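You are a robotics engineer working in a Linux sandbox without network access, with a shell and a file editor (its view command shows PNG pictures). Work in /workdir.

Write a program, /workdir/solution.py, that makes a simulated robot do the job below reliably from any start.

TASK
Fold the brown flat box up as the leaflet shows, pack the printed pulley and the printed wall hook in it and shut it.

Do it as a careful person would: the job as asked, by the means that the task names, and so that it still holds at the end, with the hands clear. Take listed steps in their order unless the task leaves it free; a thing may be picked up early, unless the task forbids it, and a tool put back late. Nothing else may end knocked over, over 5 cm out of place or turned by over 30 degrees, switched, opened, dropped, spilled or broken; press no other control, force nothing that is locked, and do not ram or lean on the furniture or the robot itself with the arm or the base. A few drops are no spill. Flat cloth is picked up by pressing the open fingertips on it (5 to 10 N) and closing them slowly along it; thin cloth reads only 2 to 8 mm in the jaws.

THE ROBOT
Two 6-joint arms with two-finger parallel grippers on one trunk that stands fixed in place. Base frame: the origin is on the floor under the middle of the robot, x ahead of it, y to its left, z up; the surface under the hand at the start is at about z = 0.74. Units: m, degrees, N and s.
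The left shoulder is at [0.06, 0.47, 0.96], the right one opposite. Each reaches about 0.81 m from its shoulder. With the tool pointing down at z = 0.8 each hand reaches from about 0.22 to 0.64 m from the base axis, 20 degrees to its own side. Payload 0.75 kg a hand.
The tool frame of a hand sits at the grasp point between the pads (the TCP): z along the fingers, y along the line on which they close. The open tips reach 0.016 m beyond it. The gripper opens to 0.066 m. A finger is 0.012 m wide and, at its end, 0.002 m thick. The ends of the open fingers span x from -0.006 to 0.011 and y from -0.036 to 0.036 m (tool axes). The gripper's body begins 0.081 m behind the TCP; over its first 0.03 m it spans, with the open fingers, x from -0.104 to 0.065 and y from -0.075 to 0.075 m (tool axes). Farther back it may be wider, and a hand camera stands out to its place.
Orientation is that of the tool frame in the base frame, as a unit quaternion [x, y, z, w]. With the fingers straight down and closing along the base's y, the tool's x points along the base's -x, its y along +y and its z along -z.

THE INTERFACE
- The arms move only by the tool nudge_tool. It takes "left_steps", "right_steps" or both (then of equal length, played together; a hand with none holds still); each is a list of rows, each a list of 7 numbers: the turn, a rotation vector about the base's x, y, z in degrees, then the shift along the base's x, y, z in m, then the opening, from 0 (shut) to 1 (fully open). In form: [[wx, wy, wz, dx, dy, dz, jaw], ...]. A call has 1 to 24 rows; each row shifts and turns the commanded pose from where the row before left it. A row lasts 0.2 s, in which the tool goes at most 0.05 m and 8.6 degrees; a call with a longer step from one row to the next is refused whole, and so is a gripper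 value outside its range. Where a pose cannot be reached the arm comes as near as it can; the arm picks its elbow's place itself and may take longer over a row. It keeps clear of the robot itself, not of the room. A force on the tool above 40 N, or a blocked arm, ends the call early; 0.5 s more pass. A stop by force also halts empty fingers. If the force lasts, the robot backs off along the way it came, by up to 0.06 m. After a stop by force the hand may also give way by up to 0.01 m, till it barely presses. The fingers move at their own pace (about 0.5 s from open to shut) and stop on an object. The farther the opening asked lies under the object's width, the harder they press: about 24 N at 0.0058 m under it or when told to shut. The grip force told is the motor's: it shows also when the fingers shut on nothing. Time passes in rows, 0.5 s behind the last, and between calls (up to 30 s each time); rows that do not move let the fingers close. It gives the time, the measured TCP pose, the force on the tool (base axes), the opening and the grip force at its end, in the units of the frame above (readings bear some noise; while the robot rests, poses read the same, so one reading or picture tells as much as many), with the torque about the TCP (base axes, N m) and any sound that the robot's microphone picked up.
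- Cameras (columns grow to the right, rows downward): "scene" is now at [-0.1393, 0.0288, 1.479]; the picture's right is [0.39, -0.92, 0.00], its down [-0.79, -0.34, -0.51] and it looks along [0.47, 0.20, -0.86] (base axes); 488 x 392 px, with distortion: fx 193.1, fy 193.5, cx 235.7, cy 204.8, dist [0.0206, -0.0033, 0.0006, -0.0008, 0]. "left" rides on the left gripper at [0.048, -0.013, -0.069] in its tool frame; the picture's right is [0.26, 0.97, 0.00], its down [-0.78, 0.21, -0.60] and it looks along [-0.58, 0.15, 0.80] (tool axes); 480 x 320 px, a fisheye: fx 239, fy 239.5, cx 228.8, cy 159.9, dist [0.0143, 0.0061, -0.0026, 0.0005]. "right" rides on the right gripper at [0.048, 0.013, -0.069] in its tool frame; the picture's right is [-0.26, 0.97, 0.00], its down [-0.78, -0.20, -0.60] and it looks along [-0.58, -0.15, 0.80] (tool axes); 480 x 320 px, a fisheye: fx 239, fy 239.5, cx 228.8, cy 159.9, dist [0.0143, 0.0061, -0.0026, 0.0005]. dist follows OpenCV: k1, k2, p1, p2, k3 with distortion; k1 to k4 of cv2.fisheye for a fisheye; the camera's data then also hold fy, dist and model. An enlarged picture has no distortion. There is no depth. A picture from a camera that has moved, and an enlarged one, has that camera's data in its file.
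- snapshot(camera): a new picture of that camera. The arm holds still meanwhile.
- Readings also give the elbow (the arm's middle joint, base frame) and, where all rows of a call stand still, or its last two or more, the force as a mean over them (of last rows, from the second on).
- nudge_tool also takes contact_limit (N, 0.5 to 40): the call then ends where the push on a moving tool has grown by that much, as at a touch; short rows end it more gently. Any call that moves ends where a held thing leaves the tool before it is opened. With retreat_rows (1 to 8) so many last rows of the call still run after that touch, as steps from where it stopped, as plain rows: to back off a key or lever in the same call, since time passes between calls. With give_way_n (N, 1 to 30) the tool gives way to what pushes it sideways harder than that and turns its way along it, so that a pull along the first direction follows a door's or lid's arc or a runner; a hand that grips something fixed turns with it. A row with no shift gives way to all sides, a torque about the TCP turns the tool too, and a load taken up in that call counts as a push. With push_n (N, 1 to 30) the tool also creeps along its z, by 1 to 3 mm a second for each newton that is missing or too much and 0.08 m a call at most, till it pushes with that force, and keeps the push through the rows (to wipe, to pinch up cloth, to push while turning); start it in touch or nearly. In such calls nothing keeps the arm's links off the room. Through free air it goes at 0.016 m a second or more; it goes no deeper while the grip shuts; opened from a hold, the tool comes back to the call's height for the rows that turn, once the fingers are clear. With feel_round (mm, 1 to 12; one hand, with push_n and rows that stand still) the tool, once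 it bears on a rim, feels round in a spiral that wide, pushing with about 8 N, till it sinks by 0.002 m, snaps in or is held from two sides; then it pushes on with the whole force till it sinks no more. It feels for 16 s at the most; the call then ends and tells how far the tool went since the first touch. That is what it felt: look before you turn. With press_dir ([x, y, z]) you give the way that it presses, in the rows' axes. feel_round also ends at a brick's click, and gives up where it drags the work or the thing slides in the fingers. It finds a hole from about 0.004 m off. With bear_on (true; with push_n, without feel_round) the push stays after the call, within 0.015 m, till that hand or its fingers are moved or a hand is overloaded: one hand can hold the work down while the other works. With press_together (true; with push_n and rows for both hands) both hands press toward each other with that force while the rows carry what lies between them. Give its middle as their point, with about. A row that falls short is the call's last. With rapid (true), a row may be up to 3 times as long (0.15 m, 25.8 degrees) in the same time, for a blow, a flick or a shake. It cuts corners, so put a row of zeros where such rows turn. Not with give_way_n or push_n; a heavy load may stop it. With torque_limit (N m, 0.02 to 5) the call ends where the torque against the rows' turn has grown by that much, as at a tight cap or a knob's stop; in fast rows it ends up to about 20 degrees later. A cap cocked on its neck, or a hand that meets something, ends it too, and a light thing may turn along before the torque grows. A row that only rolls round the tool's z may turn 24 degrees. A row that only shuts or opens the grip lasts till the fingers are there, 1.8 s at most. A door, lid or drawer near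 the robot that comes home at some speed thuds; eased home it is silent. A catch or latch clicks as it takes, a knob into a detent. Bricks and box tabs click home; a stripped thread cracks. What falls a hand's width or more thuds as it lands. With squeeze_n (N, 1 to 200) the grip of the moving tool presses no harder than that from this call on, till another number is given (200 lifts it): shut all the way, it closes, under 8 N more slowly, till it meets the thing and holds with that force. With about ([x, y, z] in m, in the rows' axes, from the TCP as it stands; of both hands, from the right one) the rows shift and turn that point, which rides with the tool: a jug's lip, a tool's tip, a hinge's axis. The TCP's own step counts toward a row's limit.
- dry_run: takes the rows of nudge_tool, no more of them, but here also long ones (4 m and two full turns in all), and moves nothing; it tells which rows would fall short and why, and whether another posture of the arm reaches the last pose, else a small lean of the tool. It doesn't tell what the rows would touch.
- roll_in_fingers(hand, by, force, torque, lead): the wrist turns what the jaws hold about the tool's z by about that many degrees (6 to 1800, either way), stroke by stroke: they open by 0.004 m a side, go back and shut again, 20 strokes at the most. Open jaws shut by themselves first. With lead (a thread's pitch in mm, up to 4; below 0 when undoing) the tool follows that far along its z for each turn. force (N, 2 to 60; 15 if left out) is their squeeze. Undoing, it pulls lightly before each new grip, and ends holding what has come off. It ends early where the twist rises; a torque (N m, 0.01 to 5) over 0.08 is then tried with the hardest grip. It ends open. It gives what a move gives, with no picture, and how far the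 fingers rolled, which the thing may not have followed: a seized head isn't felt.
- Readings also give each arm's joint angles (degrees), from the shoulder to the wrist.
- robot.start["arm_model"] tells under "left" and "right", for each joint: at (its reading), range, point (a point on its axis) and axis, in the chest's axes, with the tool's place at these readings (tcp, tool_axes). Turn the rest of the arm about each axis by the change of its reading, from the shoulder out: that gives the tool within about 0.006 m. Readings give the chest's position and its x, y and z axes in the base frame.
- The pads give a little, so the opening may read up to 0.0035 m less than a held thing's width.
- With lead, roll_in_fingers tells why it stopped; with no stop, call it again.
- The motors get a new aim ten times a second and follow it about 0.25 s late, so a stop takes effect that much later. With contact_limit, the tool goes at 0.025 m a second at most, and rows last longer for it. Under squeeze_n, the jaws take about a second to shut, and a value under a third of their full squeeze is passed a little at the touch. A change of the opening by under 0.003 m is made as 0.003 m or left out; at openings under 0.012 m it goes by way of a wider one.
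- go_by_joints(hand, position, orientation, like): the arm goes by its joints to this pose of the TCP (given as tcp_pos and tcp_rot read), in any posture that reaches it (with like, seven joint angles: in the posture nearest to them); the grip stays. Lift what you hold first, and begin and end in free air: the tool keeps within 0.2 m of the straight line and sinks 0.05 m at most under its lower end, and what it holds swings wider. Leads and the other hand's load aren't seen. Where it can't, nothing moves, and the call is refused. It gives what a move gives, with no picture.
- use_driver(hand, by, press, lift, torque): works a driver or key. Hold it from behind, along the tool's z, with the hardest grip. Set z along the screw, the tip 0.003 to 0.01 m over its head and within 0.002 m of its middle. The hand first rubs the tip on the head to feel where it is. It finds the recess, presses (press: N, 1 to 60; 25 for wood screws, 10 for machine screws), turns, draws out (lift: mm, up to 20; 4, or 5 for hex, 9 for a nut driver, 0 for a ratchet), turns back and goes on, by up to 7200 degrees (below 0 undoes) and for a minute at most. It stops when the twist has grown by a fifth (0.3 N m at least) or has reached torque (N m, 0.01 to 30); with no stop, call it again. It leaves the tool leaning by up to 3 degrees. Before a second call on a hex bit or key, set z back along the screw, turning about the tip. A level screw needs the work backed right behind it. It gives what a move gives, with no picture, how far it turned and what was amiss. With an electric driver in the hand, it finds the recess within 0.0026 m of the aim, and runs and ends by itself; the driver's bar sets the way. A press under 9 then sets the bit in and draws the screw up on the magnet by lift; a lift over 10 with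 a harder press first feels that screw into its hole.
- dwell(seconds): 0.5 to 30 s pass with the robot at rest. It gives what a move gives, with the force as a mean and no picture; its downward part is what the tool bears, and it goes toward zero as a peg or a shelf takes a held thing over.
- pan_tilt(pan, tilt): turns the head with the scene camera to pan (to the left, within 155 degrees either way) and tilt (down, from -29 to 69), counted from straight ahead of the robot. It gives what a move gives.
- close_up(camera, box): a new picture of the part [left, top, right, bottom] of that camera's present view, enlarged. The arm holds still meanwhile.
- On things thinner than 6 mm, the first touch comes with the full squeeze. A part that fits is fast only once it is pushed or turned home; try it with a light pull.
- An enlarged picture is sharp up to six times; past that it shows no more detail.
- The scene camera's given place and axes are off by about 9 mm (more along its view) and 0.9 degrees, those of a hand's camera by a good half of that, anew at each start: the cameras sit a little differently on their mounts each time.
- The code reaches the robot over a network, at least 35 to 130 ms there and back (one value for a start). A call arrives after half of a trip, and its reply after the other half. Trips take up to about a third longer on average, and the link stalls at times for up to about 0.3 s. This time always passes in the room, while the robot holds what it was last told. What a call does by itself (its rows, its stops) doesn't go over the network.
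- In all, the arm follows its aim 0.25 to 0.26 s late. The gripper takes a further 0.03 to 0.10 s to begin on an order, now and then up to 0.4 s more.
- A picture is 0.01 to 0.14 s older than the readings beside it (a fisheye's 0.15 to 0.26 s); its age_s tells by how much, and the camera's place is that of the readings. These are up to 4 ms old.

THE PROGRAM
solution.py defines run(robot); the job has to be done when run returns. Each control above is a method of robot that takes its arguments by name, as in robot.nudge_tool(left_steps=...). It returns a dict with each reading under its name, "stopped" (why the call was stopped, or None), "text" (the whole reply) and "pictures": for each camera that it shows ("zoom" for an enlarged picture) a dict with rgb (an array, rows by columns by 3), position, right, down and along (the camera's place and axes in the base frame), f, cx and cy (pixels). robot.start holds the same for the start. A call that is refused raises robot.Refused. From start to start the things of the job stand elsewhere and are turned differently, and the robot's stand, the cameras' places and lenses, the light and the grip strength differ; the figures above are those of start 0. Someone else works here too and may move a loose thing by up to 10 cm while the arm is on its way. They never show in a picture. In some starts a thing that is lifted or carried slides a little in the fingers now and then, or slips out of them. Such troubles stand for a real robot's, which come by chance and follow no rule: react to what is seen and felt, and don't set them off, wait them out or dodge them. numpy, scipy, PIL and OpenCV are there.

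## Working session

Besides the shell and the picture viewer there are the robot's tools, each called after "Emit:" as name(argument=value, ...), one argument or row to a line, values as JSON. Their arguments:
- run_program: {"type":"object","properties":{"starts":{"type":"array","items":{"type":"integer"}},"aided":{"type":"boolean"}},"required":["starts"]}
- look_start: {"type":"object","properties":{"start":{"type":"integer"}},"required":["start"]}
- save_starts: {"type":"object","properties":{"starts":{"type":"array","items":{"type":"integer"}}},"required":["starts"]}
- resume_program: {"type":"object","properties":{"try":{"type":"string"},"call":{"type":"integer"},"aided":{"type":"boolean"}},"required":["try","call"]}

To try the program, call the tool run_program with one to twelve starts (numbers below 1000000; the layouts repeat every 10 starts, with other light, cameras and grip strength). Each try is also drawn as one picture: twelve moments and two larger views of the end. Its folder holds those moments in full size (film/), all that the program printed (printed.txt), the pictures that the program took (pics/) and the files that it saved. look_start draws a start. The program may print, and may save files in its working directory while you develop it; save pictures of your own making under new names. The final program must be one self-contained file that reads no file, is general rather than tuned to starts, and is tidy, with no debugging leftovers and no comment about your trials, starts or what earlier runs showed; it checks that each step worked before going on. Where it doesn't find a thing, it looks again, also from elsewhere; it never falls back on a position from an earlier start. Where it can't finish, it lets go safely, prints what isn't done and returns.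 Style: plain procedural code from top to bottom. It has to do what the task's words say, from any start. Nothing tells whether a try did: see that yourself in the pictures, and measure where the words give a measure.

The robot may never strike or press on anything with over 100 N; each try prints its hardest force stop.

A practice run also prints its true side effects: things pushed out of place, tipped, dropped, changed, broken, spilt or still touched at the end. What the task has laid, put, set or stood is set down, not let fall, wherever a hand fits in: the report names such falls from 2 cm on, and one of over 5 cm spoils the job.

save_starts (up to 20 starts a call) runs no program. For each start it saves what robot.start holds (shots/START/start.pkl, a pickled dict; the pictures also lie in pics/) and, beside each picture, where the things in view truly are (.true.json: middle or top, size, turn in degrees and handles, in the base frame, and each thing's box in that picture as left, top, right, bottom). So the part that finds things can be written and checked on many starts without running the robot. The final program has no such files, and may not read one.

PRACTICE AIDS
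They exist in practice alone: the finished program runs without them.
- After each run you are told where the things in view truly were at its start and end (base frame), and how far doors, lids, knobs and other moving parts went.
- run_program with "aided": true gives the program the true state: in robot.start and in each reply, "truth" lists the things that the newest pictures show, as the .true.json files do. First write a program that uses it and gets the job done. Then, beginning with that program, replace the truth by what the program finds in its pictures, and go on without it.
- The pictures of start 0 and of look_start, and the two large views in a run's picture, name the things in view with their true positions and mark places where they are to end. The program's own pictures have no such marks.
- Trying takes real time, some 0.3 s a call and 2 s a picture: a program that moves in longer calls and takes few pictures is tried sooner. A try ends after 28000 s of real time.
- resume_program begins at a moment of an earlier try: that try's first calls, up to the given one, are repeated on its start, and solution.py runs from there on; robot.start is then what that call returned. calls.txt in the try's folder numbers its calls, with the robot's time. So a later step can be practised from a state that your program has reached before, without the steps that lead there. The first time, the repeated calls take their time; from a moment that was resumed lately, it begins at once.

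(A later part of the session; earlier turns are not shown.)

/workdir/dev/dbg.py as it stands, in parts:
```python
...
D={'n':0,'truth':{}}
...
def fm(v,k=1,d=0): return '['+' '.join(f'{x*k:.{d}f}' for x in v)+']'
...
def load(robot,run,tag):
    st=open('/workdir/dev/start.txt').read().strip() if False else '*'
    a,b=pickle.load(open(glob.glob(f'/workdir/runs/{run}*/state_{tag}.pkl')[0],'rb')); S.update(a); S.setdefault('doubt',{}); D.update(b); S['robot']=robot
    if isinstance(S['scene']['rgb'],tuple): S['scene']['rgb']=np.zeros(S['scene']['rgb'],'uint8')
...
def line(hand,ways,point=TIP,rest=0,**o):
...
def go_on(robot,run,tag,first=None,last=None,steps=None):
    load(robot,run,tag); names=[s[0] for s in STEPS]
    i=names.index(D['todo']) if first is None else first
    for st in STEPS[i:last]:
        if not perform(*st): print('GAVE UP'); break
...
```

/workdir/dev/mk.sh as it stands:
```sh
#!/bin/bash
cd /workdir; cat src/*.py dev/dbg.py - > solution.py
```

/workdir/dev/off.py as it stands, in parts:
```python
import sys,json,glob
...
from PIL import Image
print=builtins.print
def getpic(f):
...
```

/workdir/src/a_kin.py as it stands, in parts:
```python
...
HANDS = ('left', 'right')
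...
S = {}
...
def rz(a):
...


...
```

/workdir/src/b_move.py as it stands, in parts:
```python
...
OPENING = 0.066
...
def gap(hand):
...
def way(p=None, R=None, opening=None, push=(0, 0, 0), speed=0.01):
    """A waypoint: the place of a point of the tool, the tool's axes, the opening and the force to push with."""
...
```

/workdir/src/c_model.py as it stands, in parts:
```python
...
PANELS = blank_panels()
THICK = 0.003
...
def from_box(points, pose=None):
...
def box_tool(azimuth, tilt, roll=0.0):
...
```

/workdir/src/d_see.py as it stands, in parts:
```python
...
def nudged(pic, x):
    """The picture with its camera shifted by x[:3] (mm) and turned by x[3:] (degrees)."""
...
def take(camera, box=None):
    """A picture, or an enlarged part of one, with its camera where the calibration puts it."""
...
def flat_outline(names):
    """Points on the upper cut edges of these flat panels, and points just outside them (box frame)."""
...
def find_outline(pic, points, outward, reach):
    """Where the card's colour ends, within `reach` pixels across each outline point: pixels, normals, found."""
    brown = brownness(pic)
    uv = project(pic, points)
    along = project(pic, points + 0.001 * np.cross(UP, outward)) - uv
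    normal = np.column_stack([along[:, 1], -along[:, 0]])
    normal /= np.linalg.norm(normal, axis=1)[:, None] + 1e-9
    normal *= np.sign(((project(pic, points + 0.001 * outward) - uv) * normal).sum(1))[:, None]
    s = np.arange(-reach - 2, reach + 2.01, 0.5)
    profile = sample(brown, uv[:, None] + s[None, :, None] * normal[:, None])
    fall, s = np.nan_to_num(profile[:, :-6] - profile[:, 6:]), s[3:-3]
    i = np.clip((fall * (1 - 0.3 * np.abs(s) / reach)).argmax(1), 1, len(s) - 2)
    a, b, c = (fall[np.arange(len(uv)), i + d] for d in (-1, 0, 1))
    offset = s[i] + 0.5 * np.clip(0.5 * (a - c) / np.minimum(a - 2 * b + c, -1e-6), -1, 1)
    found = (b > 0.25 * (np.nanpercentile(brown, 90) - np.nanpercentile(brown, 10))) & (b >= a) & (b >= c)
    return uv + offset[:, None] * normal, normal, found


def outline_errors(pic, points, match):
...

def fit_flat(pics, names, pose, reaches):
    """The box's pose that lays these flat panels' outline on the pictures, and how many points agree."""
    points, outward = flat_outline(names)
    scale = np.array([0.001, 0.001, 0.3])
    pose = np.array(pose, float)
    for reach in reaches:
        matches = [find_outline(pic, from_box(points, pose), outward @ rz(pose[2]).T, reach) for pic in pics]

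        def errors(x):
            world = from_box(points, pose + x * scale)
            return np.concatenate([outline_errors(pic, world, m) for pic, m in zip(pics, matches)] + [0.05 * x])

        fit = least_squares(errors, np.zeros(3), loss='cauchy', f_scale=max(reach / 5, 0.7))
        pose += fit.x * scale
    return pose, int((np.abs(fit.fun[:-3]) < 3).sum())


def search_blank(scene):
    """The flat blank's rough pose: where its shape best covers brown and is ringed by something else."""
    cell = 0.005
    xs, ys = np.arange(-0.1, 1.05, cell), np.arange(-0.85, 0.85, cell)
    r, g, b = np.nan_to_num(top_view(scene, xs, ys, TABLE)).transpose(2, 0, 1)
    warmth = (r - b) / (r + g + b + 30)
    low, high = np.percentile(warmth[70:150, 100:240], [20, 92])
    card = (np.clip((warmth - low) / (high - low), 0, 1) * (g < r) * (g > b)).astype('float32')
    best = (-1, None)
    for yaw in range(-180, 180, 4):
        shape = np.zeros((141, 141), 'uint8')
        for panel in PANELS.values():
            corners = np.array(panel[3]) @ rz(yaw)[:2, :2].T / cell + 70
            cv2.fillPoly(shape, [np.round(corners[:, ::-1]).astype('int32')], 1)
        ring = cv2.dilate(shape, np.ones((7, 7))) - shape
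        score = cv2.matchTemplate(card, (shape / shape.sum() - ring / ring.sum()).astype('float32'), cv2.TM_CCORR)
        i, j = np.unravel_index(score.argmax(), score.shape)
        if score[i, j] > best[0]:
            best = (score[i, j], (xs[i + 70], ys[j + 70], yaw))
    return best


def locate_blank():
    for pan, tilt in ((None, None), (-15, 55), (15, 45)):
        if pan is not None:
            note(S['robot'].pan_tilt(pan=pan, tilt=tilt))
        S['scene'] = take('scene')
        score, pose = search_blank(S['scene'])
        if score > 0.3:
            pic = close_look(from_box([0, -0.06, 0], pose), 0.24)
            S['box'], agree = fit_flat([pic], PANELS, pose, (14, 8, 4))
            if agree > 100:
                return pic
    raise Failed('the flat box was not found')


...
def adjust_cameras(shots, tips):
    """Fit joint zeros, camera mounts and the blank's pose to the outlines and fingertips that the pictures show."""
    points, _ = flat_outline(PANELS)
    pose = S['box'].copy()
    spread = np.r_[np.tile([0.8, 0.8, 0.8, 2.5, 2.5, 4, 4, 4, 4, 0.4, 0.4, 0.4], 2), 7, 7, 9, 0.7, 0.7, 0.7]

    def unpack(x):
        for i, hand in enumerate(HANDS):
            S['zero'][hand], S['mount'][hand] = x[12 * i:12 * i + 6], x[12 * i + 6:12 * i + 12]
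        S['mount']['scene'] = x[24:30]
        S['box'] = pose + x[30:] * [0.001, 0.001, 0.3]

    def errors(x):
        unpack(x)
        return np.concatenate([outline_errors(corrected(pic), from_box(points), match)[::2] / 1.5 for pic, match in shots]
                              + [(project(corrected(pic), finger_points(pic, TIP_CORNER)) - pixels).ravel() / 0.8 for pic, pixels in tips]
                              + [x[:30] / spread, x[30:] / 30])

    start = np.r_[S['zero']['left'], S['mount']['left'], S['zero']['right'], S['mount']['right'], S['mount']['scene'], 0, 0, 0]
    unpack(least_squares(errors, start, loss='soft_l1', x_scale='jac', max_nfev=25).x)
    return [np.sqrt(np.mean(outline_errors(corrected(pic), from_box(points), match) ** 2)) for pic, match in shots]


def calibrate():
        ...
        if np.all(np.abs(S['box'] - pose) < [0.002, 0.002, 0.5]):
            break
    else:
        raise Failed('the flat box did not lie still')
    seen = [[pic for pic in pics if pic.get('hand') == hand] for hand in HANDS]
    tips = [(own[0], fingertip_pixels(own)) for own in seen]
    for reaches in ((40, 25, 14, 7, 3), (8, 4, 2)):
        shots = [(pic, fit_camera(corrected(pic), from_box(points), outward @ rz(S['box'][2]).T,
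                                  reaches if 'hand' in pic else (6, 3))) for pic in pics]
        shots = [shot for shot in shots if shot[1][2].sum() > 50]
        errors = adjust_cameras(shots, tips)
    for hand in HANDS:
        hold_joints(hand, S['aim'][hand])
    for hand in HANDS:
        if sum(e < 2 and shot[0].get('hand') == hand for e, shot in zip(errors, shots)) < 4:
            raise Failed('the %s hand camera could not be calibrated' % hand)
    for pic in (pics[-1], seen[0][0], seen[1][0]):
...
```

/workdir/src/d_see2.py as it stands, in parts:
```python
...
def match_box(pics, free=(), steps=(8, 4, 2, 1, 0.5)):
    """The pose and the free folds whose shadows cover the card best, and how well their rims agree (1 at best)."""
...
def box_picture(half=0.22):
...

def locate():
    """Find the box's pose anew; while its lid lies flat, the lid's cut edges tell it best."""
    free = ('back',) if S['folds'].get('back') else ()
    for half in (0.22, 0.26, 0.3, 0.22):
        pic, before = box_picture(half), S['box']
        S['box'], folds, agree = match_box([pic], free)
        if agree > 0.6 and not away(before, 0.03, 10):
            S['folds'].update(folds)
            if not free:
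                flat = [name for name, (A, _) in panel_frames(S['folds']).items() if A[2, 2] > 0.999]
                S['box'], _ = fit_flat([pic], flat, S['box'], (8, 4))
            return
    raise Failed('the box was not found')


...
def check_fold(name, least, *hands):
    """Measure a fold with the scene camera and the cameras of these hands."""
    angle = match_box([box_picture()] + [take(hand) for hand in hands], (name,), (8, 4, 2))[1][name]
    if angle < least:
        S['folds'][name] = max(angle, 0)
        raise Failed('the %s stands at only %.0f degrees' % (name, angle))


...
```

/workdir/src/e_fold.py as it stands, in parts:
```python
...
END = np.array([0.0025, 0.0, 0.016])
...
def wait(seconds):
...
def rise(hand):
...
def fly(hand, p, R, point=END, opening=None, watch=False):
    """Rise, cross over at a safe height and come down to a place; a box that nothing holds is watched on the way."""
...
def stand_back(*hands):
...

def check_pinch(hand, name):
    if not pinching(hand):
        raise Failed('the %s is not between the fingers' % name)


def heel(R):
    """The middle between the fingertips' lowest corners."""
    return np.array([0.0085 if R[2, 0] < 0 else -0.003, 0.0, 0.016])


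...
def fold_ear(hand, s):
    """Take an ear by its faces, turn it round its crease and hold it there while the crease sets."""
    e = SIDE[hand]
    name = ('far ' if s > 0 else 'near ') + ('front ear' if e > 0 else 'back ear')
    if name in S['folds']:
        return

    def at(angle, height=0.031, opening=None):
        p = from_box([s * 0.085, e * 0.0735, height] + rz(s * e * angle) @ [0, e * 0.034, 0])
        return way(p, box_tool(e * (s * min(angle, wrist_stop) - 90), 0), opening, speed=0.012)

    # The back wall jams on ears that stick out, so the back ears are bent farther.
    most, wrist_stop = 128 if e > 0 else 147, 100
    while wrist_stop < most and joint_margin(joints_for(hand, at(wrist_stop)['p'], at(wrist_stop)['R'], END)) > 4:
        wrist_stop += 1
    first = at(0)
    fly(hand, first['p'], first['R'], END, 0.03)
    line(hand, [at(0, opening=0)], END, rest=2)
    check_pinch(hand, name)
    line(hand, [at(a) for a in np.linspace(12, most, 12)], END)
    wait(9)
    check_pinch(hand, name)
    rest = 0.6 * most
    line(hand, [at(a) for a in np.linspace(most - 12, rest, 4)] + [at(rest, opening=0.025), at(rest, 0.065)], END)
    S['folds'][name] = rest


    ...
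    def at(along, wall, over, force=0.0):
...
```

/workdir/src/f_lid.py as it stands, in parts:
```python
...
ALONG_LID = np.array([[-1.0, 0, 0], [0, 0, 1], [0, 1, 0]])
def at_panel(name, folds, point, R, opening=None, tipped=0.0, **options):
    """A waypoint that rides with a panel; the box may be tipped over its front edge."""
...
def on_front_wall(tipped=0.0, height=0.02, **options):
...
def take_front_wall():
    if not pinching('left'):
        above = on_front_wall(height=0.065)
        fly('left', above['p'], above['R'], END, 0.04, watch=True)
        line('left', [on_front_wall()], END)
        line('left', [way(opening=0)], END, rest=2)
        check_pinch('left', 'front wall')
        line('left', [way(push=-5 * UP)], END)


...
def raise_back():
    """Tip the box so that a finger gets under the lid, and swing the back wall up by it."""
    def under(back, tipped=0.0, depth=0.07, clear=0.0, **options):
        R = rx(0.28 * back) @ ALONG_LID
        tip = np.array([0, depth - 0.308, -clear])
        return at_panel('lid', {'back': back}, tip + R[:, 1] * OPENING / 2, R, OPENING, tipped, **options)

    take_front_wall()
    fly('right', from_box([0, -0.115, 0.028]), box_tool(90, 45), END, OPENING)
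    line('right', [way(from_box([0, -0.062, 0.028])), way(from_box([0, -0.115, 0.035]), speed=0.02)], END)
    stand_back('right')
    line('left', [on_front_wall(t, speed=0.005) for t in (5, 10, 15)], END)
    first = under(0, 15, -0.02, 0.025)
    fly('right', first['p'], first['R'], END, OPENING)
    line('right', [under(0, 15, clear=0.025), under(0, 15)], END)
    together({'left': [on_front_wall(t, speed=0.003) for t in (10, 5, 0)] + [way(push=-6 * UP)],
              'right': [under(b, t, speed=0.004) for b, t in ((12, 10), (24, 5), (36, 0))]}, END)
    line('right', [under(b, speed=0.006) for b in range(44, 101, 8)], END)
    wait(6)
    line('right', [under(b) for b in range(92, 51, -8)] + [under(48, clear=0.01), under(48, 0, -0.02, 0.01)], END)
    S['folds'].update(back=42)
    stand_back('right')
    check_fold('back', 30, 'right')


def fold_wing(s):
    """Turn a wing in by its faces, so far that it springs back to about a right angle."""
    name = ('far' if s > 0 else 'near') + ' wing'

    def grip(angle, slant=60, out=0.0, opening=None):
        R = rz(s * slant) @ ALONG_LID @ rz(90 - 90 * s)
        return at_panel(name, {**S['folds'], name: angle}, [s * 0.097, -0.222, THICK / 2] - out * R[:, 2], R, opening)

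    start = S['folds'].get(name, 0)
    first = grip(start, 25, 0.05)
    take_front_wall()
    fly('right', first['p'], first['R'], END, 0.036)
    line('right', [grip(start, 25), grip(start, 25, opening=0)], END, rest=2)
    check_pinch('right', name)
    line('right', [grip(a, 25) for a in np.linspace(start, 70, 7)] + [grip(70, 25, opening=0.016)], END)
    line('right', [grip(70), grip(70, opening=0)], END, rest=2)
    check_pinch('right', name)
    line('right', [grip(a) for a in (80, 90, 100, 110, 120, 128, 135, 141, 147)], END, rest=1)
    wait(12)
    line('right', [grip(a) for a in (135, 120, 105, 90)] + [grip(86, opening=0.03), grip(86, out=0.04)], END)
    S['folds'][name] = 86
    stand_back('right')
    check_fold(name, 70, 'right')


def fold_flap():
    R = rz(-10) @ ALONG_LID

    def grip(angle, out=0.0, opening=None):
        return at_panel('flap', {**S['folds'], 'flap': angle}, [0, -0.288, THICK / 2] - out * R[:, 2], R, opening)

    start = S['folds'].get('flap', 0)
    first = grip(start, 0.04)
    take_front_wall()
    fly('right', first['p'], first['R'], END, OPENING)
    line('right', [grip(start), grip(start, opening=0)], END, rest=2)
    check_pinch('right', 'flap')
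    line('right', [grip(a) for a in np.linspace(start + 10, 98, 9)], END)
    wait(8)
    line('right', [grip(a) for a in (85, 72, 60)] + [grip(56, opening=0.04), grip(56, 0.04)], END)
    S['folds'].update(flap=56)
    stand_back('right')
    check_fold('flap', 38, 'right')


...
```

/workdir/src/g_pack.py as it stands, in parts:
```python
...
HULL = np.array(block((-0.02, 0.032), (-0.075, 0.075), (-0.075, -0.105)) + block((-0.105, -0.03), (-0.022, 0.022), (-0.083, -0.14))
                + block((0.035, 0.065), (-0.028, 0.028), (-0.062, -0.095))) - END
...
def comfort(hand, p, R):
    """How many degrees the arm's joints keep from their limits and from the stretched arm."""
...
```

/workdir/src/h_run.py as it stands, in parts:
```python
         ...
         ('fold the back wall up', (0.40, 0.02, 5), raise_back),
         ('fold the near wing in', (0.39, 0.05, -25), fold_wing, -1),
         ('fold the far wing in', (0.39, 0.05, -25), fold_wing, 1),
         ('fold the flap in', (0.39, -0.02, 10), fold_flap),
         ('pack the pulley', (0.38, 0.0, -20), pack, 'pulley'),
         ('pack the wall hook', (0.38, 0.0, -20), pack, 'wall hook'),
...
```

```bash
cd /workdir; python3 - <<'E'
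import re
p='src/d_see.py'; s=open(p).read()
a=s.index('def fit_flat'); b=s.index('def search_blank')
s=s[:a]+'''def fit_flat(pic, names, pose, reaches, doubt=0.0):
    """The pose that lays these flat panels' outline on a picture whose distance is in doubt, and how many points agree."""
    points, outward = flat_outline(names)
    scale, x = np.array([0.001, 0.001, 0.3]), np.zeros(4)

    def view(x):
        return nudged(pic, np.r_[doubt * x[3] * pic['along'], 0, 0, 0]), from_box(points, pose + x[:3] * scale)

    for reach in reaches:
        match = find_outline(*view(x), outward @ rz(pose[2]).T, reach)
        fit = least_squares(lambda x: np.r_[outline_errors(*view(x), match), 0.05 * x], x, loss='cauchy', f_scale=max(reach / 5, 0.7))
        x = fit.x
    return pose + x[:3] * scale, int((np.abs(fit.fun[:-4]) < 3).sum())


'''+s[b:]
s=s.replace("fit_flat([pic], PANELS, pose, (14, 8, 4))","fit_flat(pic, PANELS, pose, (20, 14, 8, 4), doubt=1)")
s=s.replace("found = (b > 0.25 *","found = (b > FALL *")
s=s.replace("reaches if 'hand' in pic else (6, 3)","reaches if 'hand' in pic else (14, 7, 3)")
s=s.replace("0.4, 0.4, 0.4], 2), 7, 7, 9, 0.7, 0.7, 0.7]","0.4, 0.4, 0.4], 2), 6, 6, 16, 0.7, 0.7, 0.7]")
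s=s.replace("    pose = S['box'].copy()\n    spread","    pose, axes = S['box'].copy(), S['scene']['told'][1]\n    spread")
s=s.replace("S['mount']['scene'] = x[24:30]","S['mount']['scene'] = np.r_[axes @ x[24:27], x[27:30]]")
s=s.replace("S['mount']['right'], S['mount']['scene'], 0, 0, 0]","S['mount']['right'],\n                  S['mount']['scene'][:3] @ axes, S['mount']['scene'][3:], 0, 0, 0]")
open(p,'w').write(s)
p='src/d_see2.py'; s=open(p).read()
s=s.replace("fit_flat([pic], flat","fit_flat(pic, flat")
open(p,'w').write(s)
E
cat > /tmp/t2.py <<'E'
exec(open('/workdir/dev/off.py').read())
for d in sorted(glob.glob('/workdir/runs/060*'))+glob.glob('/workdir/runs/050*')+glob.glob('/workdir/runs/049*'):
    sc=getpic(d+'/pics/003_scene.png'); z=getpic(d+'/pics/004_zoom.png')
    score,pose=search_blank(sc); o=[]
    for FALL in (0.25,0.18,0.12):
        p,ag=fit_flat(z,PANELS,pose,(20,14,8,4),1); o+=[fm(p*[1000,1000,1],1,1),ag]
    print(d[-10:],'%.2f'%score,*o)
E
python3 /tmp/t2.py
```

```text
060_start1 0.75 [482.2 65.1 -15.4] 167 [482.2 65.1 -15.5] 171 [482.3 65.0 -15.4] 169
060_start3 0.68 [454.4 -93.9 -5.9] 152 [454.4 -93.8 -5.9] 148 [454.4 -93.6 -5.9] 161
060_start4 0.82 [468.3 38.1 -10.7] 186 [468.3 38.1 -10.7] 194 [468.2 38.1 -10.7] 182
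060_start5 0.48 [475.9 -56.5 -17.6] 170 [476.1 -55.8 -17.6] 158 [475.9 -56.3 -17.7] 161
060_start7 0.82 [474.9 44.3 -16.6] 174 [474.9 44.3 -16.6] 174 [474.9 44.3 -16.6] 165
060_start8 0.64 [496.0 97.9 -18.8] 169 [496.0 98.0 -18.8] 174 [496.1 98.0 -18.8] 179
060_start9 0.47 [443.0 -49.5 15.7] 155 [442.7 -48.8 15.6] 155 [443.0 -49.6 15.7] 158
050_start2 0.49 [501.0 -98.1 8.9] 148 [501.0 -98.0 8.8] 147 [501.1 -98.2 8.9] 155
050_start6 0.72 [427.7 -25.7 -10.2] 174 [427.5 -25.6 -10.3] 172 [427.5 -25.6 -10.3] 172
050_start0 0.61 [432.3 31.8 -29.4] 177 [432.5 32.4 -29.5] 177 [432.2 31.8 -29.5] 191
049_start0 0.61 [432.3 31.9 -29.5] 178 [432.2 31.8 -29.5] 176 [432.3 32.1 -29.5] 181
049_start6 0.72 [427.2 -25.6 -10.3] 160 [427.4 -25.6 -10.3] 160 [427.3 -25.7 -10.3] 163
049_start2 0.49 [501.0 -98.1 8.8] 146 [501.0 -97.9 8.8] 149 [501.1 -98.1 8.9] 147
```

```bash
cd /workdir; python3 - <<'E'
p='src/d_see.py'; s=open(p).read()
s=s.replace("""    i = np.clip((fall * (1 - 0.3 * np.abs(s) / reach)).argmax(1), 1, len(s) - 2)
""","""    peaks = (fall >= np.roll(fall, 1, 1)) & (fall >= np.roll(fall, -1, 1))
    i = 1 + (fall * peaks * (1 - 0.3 * np.abs(s) / reach))[:, 1:-1].argmax(1)
""")
open(p,'w').write(s)
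E
python3 /tmp/t2.py; sed -i 's/b > FALL \*/b > 0.22 */' src/d_see.py; sed -n '/fold the back wall up/,/fold the near wing/p' runs/060_start3/log.txt | cut -c1-150 | tail -12
```

```text
060_start1 0.75 [482.4 65.2 -15.4] 295 [482.4 65.1 -15.4] 295 [482.4 65.1 -15.4] 296
060_start3 0.68 [454.3 -93.9 -5.9] 253 [454.3 -93.8 -6.0] 255 [454.4 -93.8 -5.9] 257
060_start4 0.82 [468.3 38.1 -10.7] 295 [468.3 38.1 -10.7] 295 [468.2 38.1 -10.7] 295
060_start5 0.48 [475.9 -56.5 -17.7] 272 [475.9 -56.5 -17.7] 272 [475.9 -56.5 -17.7] 276
060_start7 0.82 [474.8 44.2 -16.6] 295 [474.8 44.2 -16.6] 295 [474.8 44.2 -16.6] 295
060_start8 0.64 [496.0 97.9 -18.8] 293 [496.0 97.9 -18.8] 294 [496.0 98.0 -18.8] 294
060_start9 0.47 [442.8 -49.1 15.6] 282 [442.8 -49.1 15.6] 284 [442.8 -49.1 15.6] 284
050_start2 0.49 [501.0 -98.0 8.9] 233 [501.0 -97.9 8.9] 235 [501.0 -97.7 8.9] 242
050_start6 0.72 [427.6 -25.5 -10.3] 292 [427.6 -25.5 -10.3] 295 [427.6 -25.5 -10.3] 295
050_start0 0.61 [432.2 32.0 -29.5] 290 [432.2 31.9 -29.5] 293 [432.2 31.9 -29.5] 294
049_start0 0.61 [432.2 32.0 -29.5] 290 [432.2 32.0 -29.5] 293 [432.2 32.0 -29.5] 294
049_start6 0.72 [427.4 -25.6 -10.3] 293 [427.5 -25.5 -10.3] 295 [427.5 -25.5 -10.3] 295
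049_start2 0.49 [501.0 -98.0 8.9] 233 [501.0 -97.9 8.9] 236 [501.0 -97.7 8.9] 242
292 carry_box:7 l [-0 77 18] e [-0 4 -2] F [-4 10 11] g9/21 box [-3 1 1] 0/0
293   match 1 [6.5 4.5 0.0] {} 0.93
293 located [0.401 0.024 5.455] None box [-5 -3 1] -0/0 sN=89 sF=89 fN=90 fF=90 bN=80 bF=87 F=90 T=90 I=91 t=525
296 raise_back:9 r [2 -115 35] e [2 0 0] F [12 7 -9] g66/0 box [-5 -3 1] -0/0 bN=81 bF=88
297 rise:2 r [0 -115 108] e [0 -0 -2] F [-3 -0 -9] g66/0 box [-5 -3 1] -0/0
299 raise_back:11 l [-1 80 18] e [-1 1 -2] F [10 -13 -7] g9/21 box [-4 2 20] -0/14
302 raise_back:14 r [-1 -221 112] e [-1 -2 -1] F [12 -1 -11] g66/0 box [-4 2 21] -0/14
305 raise_back:17 r [0 -21 170] e [0 -2 -1] F [-18 -18 -4] g66/0 box [-3 -1 3] 1/1 B=83 L=22
308 raise_back:19 r [-0 -235 207] e [-0 -1 -0] F [-1 1 -7] g66/0 box [-3 -1 1] 1/0 bN=85 B=40 L=9
309 rise:2 r [-1 -236 210] e [-1 -1 0] F [1 2 -8] g66/0 box [-3 -1 1] 1/0
312   match 2 [4.5 5.3 0.3] {'back': 46} 0.81
== 312 fold the near wing in t=573 box [-3 -1 1] 1/0 sN=89 sF=89 fN=90 fF=90 bN=85 bF=88 F=90 T=90 I=91 B=40 L=9
```

```bash
cd /workdir; cat > /tmp/t4.py <<'E'
exec(open('/workdir/dev/off.py').read())
S.update(zero={h:np.zeros(6) for h in HANDS},folds={'back':42})
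def poses(s,end=140):
    name=('far' if s>0 else 'near')+' wing'
    def grip(angle, slant=60, out=0.0):
        R = rz(s * slant) @ ALONG_LID @ rz(90 - 90 * s)
        return at_panel(name, {**S['folds'], name: angle}, [s * 0.097, -0.222, THICK / 2] - out * R[:, 2], R)
    return [grip(0,25,0.05),grip(0,25),grip(70,25),grip(70),grip(100),grip(end),grip(-45,25,0.04),grip(-45,25),grip(-10,25)]
for s in (-1,1):
    res=[]
    for x in np.arange(0.37,0.46,0.02):
        for y in np.arange(-0.06,0.11,0.02):
            for yaw in range(-30,26,5):
                S['box']=np.array([x,y,yaw])
                P=poses(s); c=[comfort('right',w['p'],w['R']) for w in P]
                H=np.vstack([w['p']+HULL@w['R'].T for w in P])
                room=np.maximum(H[:,0]-0.21,H[:,2]-0.81).min()
                w=on_front_wall(); cl=comfort('left',w['p'],w['R'])
                res.append((min(min(c),cl,room*400),x,y,yaw,np.round(c),cl,room,H[:,2].min()))
    res.sort(key=lambda r:-r[0])
    for r in res[:8]: print(s,'%.0f %.2f %.2f %d'%r[:4],r[4],'%.0f %.3f %.3f'%r[5:])
E
python3 /tmp/t4.py
```

```text
-1 12 0.39 -0.06 20 [29. 31. 36. 33. 45. 12. 41. 38. 32.] 15 0.041 0.773
-1 12 0.37 -0.06 25 [33. 33. 38. 31. 46. 12. 39. 37. 35.] 18 0.044 0.773
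-1 12 0.41 -0.06 15 [26. 28. 34. 35. 44. 13. 38. 38. 29.] 12 0.038 0.773
-1 12 0.37 -0.06 20 [25. 27. 35. 33. 47. 16. 38. 38. 28.] 18 0.030 0.773
-1 12 0.37 -0.04 20 [25. 27. 34. 35. 45. 14. 37. 38. 28.] 21 0.030 0.773
-1 12 0.37 -0.02 20 [26. 29. 33. 36. 43. 12. 37. 38. 29.] 24 0.030 0.773
-1 11 0.43 -0.04 10 [23. 28. 30. 40. 41. 11. 33. 35. 28.] 12 0.034 0.773
-1 11 0.41 -0.04 15 [26. 29. 33. 37. 42. 11. 37. 39. 30.] 16 0.038 0.773
1 24 0.39 0.04 -20 [41. 37. 38. 25. 34. 41. 38. 34. 36.] 24 0.061 0.773
1 23 0.37 0.00 -10 [34. 32. 45. 26. 39. 37. 32. 30. 31.] 23 0.071 0.773
1 23 0.37 0.02 -10 [34. 31. 43. 23. 36. 39. 32. 29. 30.] 26 0.071 0.773
1 23 0.39 0.02 -15 [36. 33. 42. 23. 35. 43. 34. 31. 32.] 23 0.076 0.773
1 22 0.37 0.02 -25 [49. 44. 31. 34. 40. 44. 36. 39. 43.] 23 0.056 0.773
1 22 0.37 0.02 -20 [44. 40. 36. 31. 39. 45. 40. 36. 39.] 24 0.056 0.773
1 22 0.37 0.02 -15 [39. 36. 40. 27. 38. 44. 36. 33. 35.] 25 0.056 0.773
1 22 0.37 0.04 -25 [49. 43. 31. 32. 37. 42. 37. 39. 42.] 25 0.056 0.773
```

```bash
cd /workdir; python3 - <<'E'
p='src/f_lid.py'; s=open(p).read()
a=s.index('def fold_wing'); b=s.index('def fold_flap')
s=s[:a]+'''def fold_wing(s):
    """Turn a wing in by its faces, then squeeze it against the lid so far that it springs back to a right angle."""
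    name = ('far' if s > 0 else 'near') + ' wing'

    def grip(angle, slant=60, out=0.0, opening=None, radius=0.02, **options):
        R = rz(s * slant) @ ALONG_LID @ rz(90 - 90 * s)
        point = [s * (0.077 + radius), -0.222, THICK / 2] - out * R[:, 2]
        return at_panel(name, {**S['folds'], name: angle}, point, R, opening, **options)

    def astride(angle, radius):
        half = np.radians(90 - angle / 2)
        return grip(angle / 2 - 90, 25, 0, 2 * radius * np.sin(half) + THICK / np.cos(half), 0.008 - radius * np.cos(half), speed=0.005)

    take_front_wall()
    start = S['folds'].get(name, 0)
    if start < 75:
        first = grip(start, 25, 0.05)
        fly('right', first['p'], first['R'], END, 0.036)
        line('right', [grip(start, 25)], END)
        pinch('right', name)
        line('right', [grip(a, 25) for a in np.linspace(start, 70, 7)] + [grip(70, 25, opening=0.016), grip(70)], END)
        pinch('right', name)
        line('right', [grip(a) for a in (80, 90, 100, 110, 120, 128, 134, 139)], END, rest=1)
        wait(10)
        line('right', [grip(a) for a in (125, 110, 95)] + [grip(80, opening=0.03), grip(80, out=0.04)], END)
        S['folds'][name] = 78
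    first = grip(-45, 25, 0, OPENING, 0.035)
    rise('right')
    fly('right', first['p'], first['R'], END, OPENING)
    line('right', [astride(80, 0.034)] + [astride(a, 0.032) for a in (90, 100, 112, 125)] + [astride(140, 0.035), astride(156, 0.039)], END)
    wait(12)
    line('right', [astride(140, 0.039), astride(110, 0.039), astride(90, 0.039), first], END)
    S['folds'][name] = 92
    stand_back('right')
    check_fold(name, 84, 'right')


'''+s[b:]
s=s.replace("""        line('left', [way(opening=0)], END, rest=2)
        check_pinch('left', 'front wall')
""","""        pinch('left', 'front wall')
""")
s=s.replace("""    line('right', [grip(start), grip(start, opening=0)], END, rest=2)
    check_pinch('right', 'flap')
""","""    line('right', [grip(start)], END)
    pinch('right', 'flap')
""")
s=s.replace("""    fly('right', from_box([0, -0.115, 0.028]), box_tool(90, 45), END, OPENING)
    line('right', [way(from_box([0, -0.062, 0.028])), way(from_box([0, -0.115, 0.035]), speed=0.02)], END)
""","""    fly('right', from_box([-0.014, -0.105, 0.028]), box_tool(90, 45), END, OPENING)
    line('right', [way(from_box([x, y, 0.028])) for x in (-0.014, 0.014) for y in (-0.105, -0.058, -0.105)], END)
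""")
open(p,'w').write(s)
p='src/e_fold.py'; s=open(p).read()
s=s.replace('''def heel(R):''','''def pinch(hand, name):
    """Shut the fingers on a panel; if it stood askew and they stopped early, shut them once more."""
    line(hand, [way(opening=0)], END, rest=2)
    if S['reading'][hand + '_grasp_force'] < 11:
        line(hand, [way(opening=gap(hand) + 0.005)], END, rest=1)
        line(hand, [way(opening=0)], END, rest=2)
    check_pinch(hand, name)


def heel(R):''')
s=s.replace("""    line(hand, [at(0, opening=0)], END, rest=2)
    check_pinch(hand, name)
""","""    pinch(hand, name)
""")
open(p,'w').write(s)
p='src/h_run.py'; s=open(p).read()
s=s.replace("""         ('fold the near wing in', (0.39, 0.05, -25), fold_wing, -1),
         ('fold the far wing in', (0.39, 0.05, -25), fold_wing, 1),
         ('fold the flap in', (0.39, -0.02, 10), fold_flap),
""","""         ('fold the far wing in', (0.39, 0.04, -20), fold_wing, 1),
         ('fold the near wing in', (0.395, -0.025, 13), fold_wing, -1),
         ('fold the flap in', (0.395, -0.025, 13), fold_flap),
""")
open(p,'w').write(s)
p='src/d_see2.py'; s=open(p).read()
s=s.replace("""    free = ('back',) if S['folds'].get('back') else ()
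    for half""","""    free = lid_folds()
    for half""")
s=s.replace('''def locate():''','''def lid_folds():
    """Once the back wall is up, it and the lid stand free."""
    return ('back', 'lid') if S['folds'].get('back') else ()


def locate():''')
s=s.replace("""    angle = match_box([box_picture()] + [take(hand) for hand in hands], (name,), (8, 4, 2))[1][name]
""","""    free = dict.fromkeys((*lid_folds(), name))
    angle = match_box([box_picture()] + [take(hand) for hand in hands], free, (8, 4, 2))[1][name]
""")
open(p,'w').write(s)
E
dev/mk.sh <<'E'
def run(robot):
    load(robot,'060_start4',314); D['film']=(); 
    go_on(robot,'060_start4',314,6,10)
E
```

```text
(no output)
```

Emit:
resume_program(
  try="060_start4",
  call=314,
  aided=true,
)

```text
start 4: the program ran to its end; ended at 917 s after 151 calls; force stops 0; side effects: none; picture: runs/062_start4/film.png
truly, at the start (base frame, m): brown flat box middle [0.482, 0.033, 0.741], turned 169.0 degrees; printed pulley middle [0.671, 0.122, 0.749], turned 100.0 degrees; brown flat box inside top [0.482, 0.031, 0.743], turned 169.0 degrees; printed wall hook middle [0.617, -0.157, 0.749], turned -114.0 degrees; brown flat box right lid wing middle [0.351, -0.145, 0.741], turned to 0.0 degrees (shut 90.0, open 0.0); planet gear middle [0.385, 0.695, 0.752], turned 101.0 degrees; brown flat box right back ear middle [0.359, -0.046, 0.741], turned to 0.0 degrees (shut 90.0, open 0.0); planet gear middle [0.41, 0.772, 0.752], turned 112.0 degrees; brown flat box lid middle [0.445, -0.16, 0.741], turned to 0.0 degrees (shut 90.0, open 0.0); brown flat box back wall middle [0.463, -0.066, 0.741], turned to -0.0 degrees (shut 90.0, open 0.0); brown flat box lid flap middle [0.428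, -0.249, 0.741], turned to 0.0 degrees (shut 90.0, open 0.0); sun gear middle [0.385, 0.535, 0.769], turned -83.0 degrees; brown flat box right side middle [0.378, 0.053, 0.741], turned to -0.0 degrees (shut 90.0, open 0.0); brown flat box left lid wing middle [0.538, -0.181, 0.741], turned to 0.0 degrees (shut 90.0, open 0.0); ring gear middle [0.56, 0.715, 0.748], turned -90.0 degrees; brown flat box left back ear middle [0.567, -0.085, 0.741], turned to 0.0 degrees (shut 90.0, open 0.0)
truly, at the end (base frame, m): brown flat box middle [0.395, -0.023, 0.741], turned -170.0 degrees; printed pulley middle [0.671, 0.122, 0.749], turned 100.0 degrees; brown flat box inside top [0.395, -0.025, 0.743], turned -170.0 degrees; printed wall hook middle [0.617, -0.157, 0.749], turned -114.0 degrees; brown flat box lid flap middle [0.444, -0.292, 0.811], turned to 0.3 degrees (shut 90.0, open 0.0); brown flat box wall top middle [0.381, 0.049, 0.79], turned to 86.6 degrees (shut 90.0, open 0.0); brown flat box right lid wing middle [0.336, -0.23, 0.775], turned to 0.4 degrees (shut 90.0, open 0.0); brown flat box lid middle [0.429, -0.21, 0.773], turned to 21.0 degrees (shut 90.0, open 0.0); brown flat box front wall middle [0.381, 0.052, 0.766], turned to 89.4 degrees (shut 90.0, open 0.0); brown flat box inner wall middle [0.382, 0.045, 0.766], turned to 92.5 degrees (shut 90.0, open 0.0); brown flat box right front ear middle [0.33, 0.039, 0.766], turned to 89.6 degrees (shut 90.0, open 0.0); brown flat box left lid wing middle [0.507, -0.191, 0.791], turned to 80.4 degrees (shut 90.0, open 0.0); pin cap middle [0.375, 0.345, 0.746], turned 90.0 degrees; gear crank middle [0.445, 0.372, 0.754], turned -90.0 degrees; folded teal t-shirt middle [0.392, -0.515, 0.771], turned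 -89.0 degrees; pin cap middle [0.375, 0.4, 0.746], turned 90.0 degrees
truly, parts that move: brown flat box right lid wing turns from 90 (shut) to 0 (open) degrees: 0 at the start, 0 to 0.7 on the way, 0.4 at the end; brown flat box right back ear turns from 90 (shut) to 0 (open) degrees: 0 at the start, -1.5 to 143.6 on the way, 84.6 at the end; brown flat box lid turns from 90 (shut) to 0 (open) degrees: 0 at the start, -0.3 to 52.9 on the way, 21 at the end; brown flat box back wall turns from 90 (shut) to 0 (open) degrees: -0 at the start, -1.1 to 90.5 on the way, 3.1 at the end; brown flat box lid flap turns from 90 (shut) to 0 (open) degrees: 0 at the start, 0 to 0.5 on the way, 0.3 at the end; brown flat box right side turns from 90 (shut) to 0 (open) degrees: -0 at the start, -0 to 135.1 on the way, 89.8 at the end; brown flat box left lid wing turns from 90 (shut) to 0 (open) degrees: 0 at the start, -0.2 to 135.9 on the way, 80.4 at the end; brown flat box left back ear turns from 90 (shut) to 0 (open) degrees: 0 at the start, -1.5 to 147 on the way, 86.6 at the end
```

```bash
cd /workdir; cat $(ls -d runs/* | tail -1)/log.txt | grep -v "rise:\|match 1\|take_front" | cut -c1-150
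```

```text
== 314 fold the back wall up t=556 box [3 -3 1] 0/0 sN=90 sF=89 fN=90 fF=90 bN=82 bF=84 F=89 T=91 I=88
315 located [0.425 0.078 -1.155] None box [5 -2 1] 0/0 sN=90 sF=89 fN=90 fF=90 bN=82 bF=84 F=89 T=91 I=88 t=556
321 pinch:2 l [-2 75 18] e [-2 2 -2] F [-2 2 6] g8/28 box [5 -0 1] 0/0
323 carry_box:7 l [-1 77 17] e [-1 4 -3] F [4 -2 13] g8/28 box [5 1 1] 0/0
324 located [0.400 0.024 5.284] None box [4 -3 1] -0/0 sN=90 sF=89 fN=90 fF=90 bN=82 bF=84 F=90 T=92 I=89 t=568
327 raise_back:9 r [14 -104 25] e [0 1 -3] F [11 6 -10] g66/0 box [4 -3 1] -0/0 bN=85 bF=87
330 raise_back:11 l [-2 80 18] e [-2 1 -3] F [11 -12 -8] g8/28 box [5 2 21] -0/14
333 raise_back:14 r [1 -219 111] e [1 -0 -3] F [12 -1 -10] g66/0 box [5 2 22] -0/14
336 raise_back:17 r [2 -21 170] e [2 -2 -1] F [-17 -19 -4] g66/0 box [6 -1 3] 1/1 bN=89 B=90 L=10
339 raise_back:19 r [0 -233 208] e [0 2 1] F [3 1 -8] g66/0 box [6 -1 2] 1/0 bN=87 B=43 L=0
343   match 2 [-3.6 4.5 0.1] {'back': 42, 'lid': 0} 0.84
== 343 fold the far wing in t=620 box [6 -1 1] 1/0 sN=90 sF=89 fN=90 fF=90 bN=87 bF=87 F=90 T=92 I=89 B=43
344 located [0.403 0.025 5.684] None box [2 -2 1] 0/0 sN=90 sF=89 fN=90 fF=90 bN=87 bF=87 F=90 T=92 I=89 B=43 t=620
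345 carry_box:7 l [-3 74 17] e [-3 0 -3] F [-5 0 11] g8/28 box [6 -1 1] 1/0
346 located [0.392 0.038 -19.600] None box [3 0 1] 1/0 sN=90 sF=89 fN=90 fF=90 bN=86 bF=87 F=90 T=92 I=89 B=42 t=623
349 fold_wing:18 r [96 -184 98] e [-1 -1 -2] F [-9 -9 5] g36/0 box [3 0 1] 1/0
350 pinch:2 r [97 -183 99] e [-0 1 -2] F [1 -3 4] g2/28 box [3 0 1] 1/0
351 fold_wing:20 r [86 -172 112] e [2 -2 -2] F [-11 -20 1] g16/1 box [1 0 1] -0/0 wF=41
352 pinch:2 r [85 -171 113] e [1 -1 -1] F [-4 -8 3] g6/4 box [2 1 1] 1/0 wF=59
353 pinch:4 r [86 -171 112] e [2 -1 -2] F [-1 -4 3] g11/1 box [2 1 1] -0/0 wF=50
354 pinch:5 r [85 -170 112] e [1 -0 -2] F [-4 -8 3] g3/10 box [3 1 1] 1/0 wF=63
355 fold_wing:22 r [64 -175 109] e [2 -1 -1] F [5 16 -6] g3/8 box [2 1 2] -0/0 wF=135
357 fold_wing:24 r [85 -161 150] e [-1 0 -3] F [-11 -22 -2] g30/0 box [2 2 1] -0/0 wF=81
361 fold_wing:29 r [54 -180 106] e [6 -1 1] F [3 -3 -6] g19/2 box [-1 1 1] -2/0 wF=134
363 fold_wing:31 r [102 -200 79] e [0 0 -4] F [-10 -5 7] g65/0 box [-3 1 1] -2/0 wF=81
367   match 2 [-3.0 4.0 0.0] {'back': 42, 'lid': 0, 'far wing': 80} 0.88
Trying to fold the far wing in: the far wing stands at only 80 degrees.
369 back_off:6 l [-3 75 70] e [-1 -0 -3] F [-1 0 -8] g28/0 box [-2 2 1] -2/0
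372 located [0.387 0.042 -22.400] None box [4 -0 1] 0/0 sN=90 sF=89 fN=90 fF=90 bN=86 bF=87 F=89 T=90 I=89 B=43 wF=81 t=710
378 pinch:2 l [-1 72 18] e [-1 -1 -2] F [6 -2 6] g8/28 box [4 -3 1] 0/0 I=90
382 fold_wing:29 r [65 -179 119] e [17 -1 14] F [11 -7 5] g18/0 box [4 20 1] -4/0 L=52 wF=107
384 fold_wing:31 r [101 -200 80] e [-0 -0 -3] F [-9 -6 6] g66/0 box [2 9 1] -3/0 bN=85 L=22 wF=81
388   match 2 [-3.0 2.0 0.2] {'back': 15, 'lid': 8, 'far wing': 92} 0.82
== 388 fold the near wing in t=754 box [2 7 1] -3/0 sN=90 sF=89 fN=90 fF=90 bN=85 bF=87 F=90 T=91 I=90 B=3 L=22 wF=81
389 located [0.386 0.045 -29.800] None box [4 6 1] 5/0 sN=90 sF=89 fN=90 fF=90 bN=85 bF=87 F=90 T=91 I=90 B=3 L=22 wF=81 t=754
390 carry_box:7 l [-0 75 17] e [-0 1 -3] F [3 -2 10] g8/28 box [2 -1 1] -1/0
391 located [0.394 -0.025 8.400] None box [3 -1 1] 4/0 sN=90 sF=89 fN=90 fF=90 bN=85 bF=87 F=90 T=90 I=90 B=3 L=22 wF=81 t=758
392 carry_box:7 l [0 75 17] e [0 1 -3] F [5 -9 13] g8/28 box [3 -2 1] -1/0
393 located [0.394 -0.025 9.000] None box [4 -2 1] 3/0 sN=90 sF=89 fN=90 fF=90 bN=85 bF=87 F=90 T=90 I=90 B=4 L=22 wF=81 t=761
   ! 396 ["right hand out of reach, approached as far as the arm can: row 5 (row 5: the arm would meet the robot's body; short by 0.017 m and 0.0 degr
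   ! 397 ["right hand out of reach, approached as far as the arm can: row 1 (row 1: the arm would meet the robot's body; short by 0.007 m and 0.0 degr
397 fold_wing:18 r [-118 -246 98] e [-21 -42 30] F [-7 0 8] g36/0 box [4 -2 1] 4/0
398 pinch:2 r [-117 -246 98] e [-20 -42 30] F [-4 0 7] g0/22 box [4 -2 1] 4/0
Trying to fold the near wing in: the near wing is not between the fingers.
   ! 399 ["right hand out of reach, approached as far as the arm can: row 5 (row 5: the arm would meet the robot's body; short by 0.005 m and 0.0 degr
399 back_off:6 r [-124 -264 112] e [19 28 -5] F [7 -0 -13] g20/0 box [4 -2 1] 4/0
403 back_off:6 l [-3 75 70] e [-1 1 -4] F [-1 1 -9] g29/0 box [4 -1 1] 4/0 T=89
406 located [0.394 -0.022 9.800] None box [4 -3 1] 3/0 sN=90 sF=89 fN=90 fF=90 bN=85 bF=87 F=89 T=89 I=90 B=4 L=22 wF=80 t=792
412 pinch:2 l [-3 76 16] e [-3 2 -4] F [-4 6 3] g8/28 box [2 -1 2] 1/0
   ! 416 ["right hand out of reach, approached as far as the arm can: row 6 (row 6: the arm would meet the robot's body; short by 0.009 m and 0.0 degr
417 fold_wing:18 r [-86 -187 71] e [11 18 5] F [-6 -2 8] g36/0 box [1 -1 1] 1/0
418 pinch:2 r [-85 -187 70] e [12 18 4] F [-6 0 9] g0/22 box [1 -1 1] 1/0
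Trying to fold the near wing in: the near wing is not between the fingers.
419 back_off:6 r [-99 -214 93] e [12 19 5] F [6 1 -14] g20/0 box [1 -1 1] 1/0
423 back_off:6 l [-3 76 68] e [-3 1 -3] F [-0 -0 -7] g29/0 box [1 -1 1] 1/0
426 located [0.392 -0.021 9.800] None box [3 -2 1] 1/0 sN=90 sF=89 fN=90 fF=90 bN=85 bF=87 F=89 T=88 I=91 B=2 L=21 wF=80 t=835
432 pinch:2 l [-1 75 18] e [-1 1 -2] F [-1 3 5] g8/28 box [3 -2 1] 1/0 I=92
   ! 436 ["right hand out of reach, approached as far as the arm can: row 5 (row 5: the arm would meet the robot's body; short by 0.018 m and 0.0 degr
437 fold_wing:18 r [-88 -199 99] e [9 10 46] F [-7 -2 8] g36/0 box [3 -2 1] 1/0
438 pinch:2 r [-88 -198 97] e [9 11 44] F [-4 -1 9] g0/22 box [3 -2 1] 1/0
Trying to fold the near wing in: the near wing is not between the fingers.
439 back_off:6 r [-104 -234 156] e [10 12 48] F [9 1 -12] g20/0 box [3 -2 1] 1/0
443 back_off:6 l [0 74 70] e [-1 -0 -4] F [-0 1 -9] g28/0 box [3 -2 1] 1/0
446 located [0.391 -0.021 9.800] None box [4 -2 1] 1/0 sN=90 sF=89 fN=90 fF=90 bN=85 bF=87 F=89 T=88 I=91 B=3 L=21 wF=80 t=877
452 pinch:2 l [-2 74 19] e [-2 0 -1] F [5 -7 8] g8/29 box [4 -2 1] 1/0 T=88
   ! 456 ["right hand out of reach, approached as far as the arm can: row 6 (row 6: the arm would meet the robot's body; short by 0.019 m and 0.0 degr
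   ! 457 ["right hand out of reach, approached as far as the arm can: row 1 (row 1: the arm would meet the robot's body; short by 0.01 m and 0.0 degre
457 fold_wing:18 r [-114 -247 109] e [-17 -38 56] F [-5 2 9] g36/0 box [4 -2 1] 1/0
458 pinch:2 r [-113 -247 110] e [-16 -38 56] F [-5 2 8] g0/22 box [4 -2 1] 1/0
Trying to fold the near wing in: the near wing is not between the fingers.
   ! 459 ["right hand out of reach, approached as far as the arm can: row 7 (row 7: the arm would meet the robot's body; short by 0.011 m and 0.0 degr
459 back_off:6 r [-125 -277 136] e [15 18 15] F [8 -1 -13] g20/0 box [4 -2 1] 1/0
463 back_off:6 l [-2 73 72] e [-2 -1 -3] F [-1 1 -8] g28/0 box [4 -2 1] 0/0
GAVE UP
== end 465 t=917 box [4 -2 1] 0/0 sN=90 sF=89 fN=90 fF=90 bN=85 bF=87 F=89 T=87 I=92 B=3 L=21 wF=80
```

```bash
cd /workdir; dev/mk.sh <<'E'
def run(robot):
    load(robot,'062_start4',357); D['ang']='wF B L'; D['film']=('run',); D['at']=(0.05,-0.17,0.12)
    s=1; name='far wing'; S['folds'][name]=78
    def grip(angle, slant=60, out=0.0, opening=None, radius=0.02, **options):
        R = rz(s * slant) @ ALONG_LID @ rz(90 - 90 * s)
        point = [s * (0.077 + radius), -0.222, THICK / 2] - out * R[:, 2]
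        return at_panel(name, {**S['folds'], name: angle}, point, R, opening, **options)
    def astride(angle, radius):
        half = np.radians(90 - angle / 2)
        return grip(angle / 2 - 90, 25, 0, 2 * radius * np.sin(half) + THICK / np.cos(half), 0.006 - radius * np.cos(half), speed=0.005)
    first = grip(-40, 25, 0, OPENING, 0.06)
    fly('right', first['p'], first['R'], END, OPENING)
    line('right',[grip(-50,25,0,OPENING,0.0)],END,rest=2)
    for a in (80,95,110,125,140,152,162):
        line('right', [astride(a, 0.039)], END,rest=2)
    wait(10)
    line('right', [astride(140, 0.039), astride(110, 0.039), astride(90, 0.039), first], END)
E
```

```text
(no output)
```

Emit:
resume_program(
  try="062_start4",
  call=43,
  aided=true,
)

```text
start 4: the program ran to its end; ended at 110 s after 22 calls; force stops 0; side effects: none; picture: runs/063_start4/film.png
truly, at the start (base frame, m): brown flat box middle [0.482, 0.033, 0.741], turned 169.0 degrees; printed pulley middle [0.671, 0.122, 0.749], turned 100.0 degrees; brown flat box inside top [0.482, 0.031, 0.743], turned 169.0 degrees; printed wall hook middle [0.617, -0.157, 0.749], turned -114.0 degrees; brown flat box right lid wing middle [0.351, -0.145, 0.741], turned to 0.0 degrees (shut 90.0, open 0.0); planet gear middle [0.385, 0.695, 0.752], turned 101.0 degrees; brown flat box right back ear middle [0.359, -0.046, 0.741], turned to 0.0 degrees (shut 90.0, open 0.0); planet gear middle [0.41, 0.772, 0.752], turned 112.0 degrees; brown flat box lid middle [0.445, -0.16, 0.741], turned to 0.0 degrees (shut 90.0, open 0.0); brown flat box back wall middle [0.463, -0.066, 0.741], turned to -0.0 degrees (shut 90.0, open 0.0); brown flat box lid flap middle [0.428, -0.249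, 0.741], turned to 0.0 degrees (shut 90.0, open 0.0); sun gear middle [0.385, 0.535, 0.769], turned -83.0 degrees; brown flat box right side middle [0.378, 0.053, 0.741], turned to -0.0 degrees (shut 90.0, open 0.0); brown flat box left lid wing middle [0.538, -0.181, 0.741], turned to 0.0 degrees (shut 90.0, open 0.0); ring gear middle [0.56, 0.715, 0.748], turned -90.0 degrees; brown flat box left back ear middle [0.567, -0.085, 0.741], turned to 0.0 degrees (shut 90.0, open 0.0)
truly, at the end (base frame, m): brown flat box middle [0.482, 0.033, 0.741], turned 169.0 degrees; printed pulley middle [0.671, 0.122, 0.749], turned 100.0 degrees; brown flat box inside top [0.482, 0.031, 0.743], turned 169.0 degrees; printed wall hook middle [0.617, -0.157, 0.749], turned -114.0 degrees; brown flat box front wall middle [0.501, 0.132, 0.741], turned to -0.0 degrees (shut 90.0, open 0.0); brown flat box left side middle [0.586, 0.013, 0.741], turned to -0.0 degrees (shut 90.0, open 0.0); brown flat box right side middle [0.378, 0.053, 0.741], turned to -0.0 degrees (shut 90.0, open 0.0); brown flat box wall top middle [0.506, 0.159, 0.741], turned to -0.0 degrees (shut 90.0, open 0.0); folded teal t-shirt middle [0.392, -0.515, 0.771], turned -89.0 degrees; brown flat box back wall middle [0.463, -0.066, 0.741], turned to -0.0 degrees (shut 90.0, open 0.0); folded teal t-shirt middle [0.395, -0.511, 0.75], turned -91.0 degrees; brown flat box left front ear middle [0.605, 0.114, 0.741], turned to -0.0 degrees (shut 90.0, open 0.0); brown flat box right front ear middle [0.398, 0.153, 0.741], turned to -0.0 degrees (shut 90.0, open 0.0); brown flat box inner wall middle [0.511, 0.185, 0.741], turned to 0.0 degrees (shut 90.0, open 0.0); brown flat box left back ear middle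 [0.567, -0.085, 0.741], turned to 0.0 degrees (shut 90.0, open 0.0); brown flat box right back ear middle [0.359, -0.046, 0.741], turned to 0.0 degrees (shut 90.0, open 0.0)
truly, parts that move: brown flat box right lid wing turns from 90 (shut) to 0 (open) degrees: 0 at the start, 0 to 0 on the way, 0 at the end; brown flat box right back ear turns from 90 (shut) to 0 (open) degrees: 0 at the start, 0 to 0 on the way, 0 at the end; brown flat box lid turns from 90 (shut) to 0 (open) degrees: 0 at the start, 0 to 0 on the way, 0 at the end; brown flat box back wall turns from 90 (shut) to 0 (open) degrees: -0 at the start, -0 to -0 on the way, -0 at the end; brown flat box lid flap turns from 90 (shut) to 0 (open) degrees: 0 at the start, 0 to 0 on the way, 0 at the end; brown flat box right side turns from 90 (shut) to 0 (open) degrees: -0 at the start, -0 to -0 on the way, -0 at the end; brown flat box left lid wing turns from 90 (shut) to 0 (open) degrees: 0 at the start, 0 to 0 on the way, 0 at the end; brown flat box left back ear turns from 90 (shut) to 0 (open) degrees: 0 at the start, 0 to 0 on the way, 0 at the end
```

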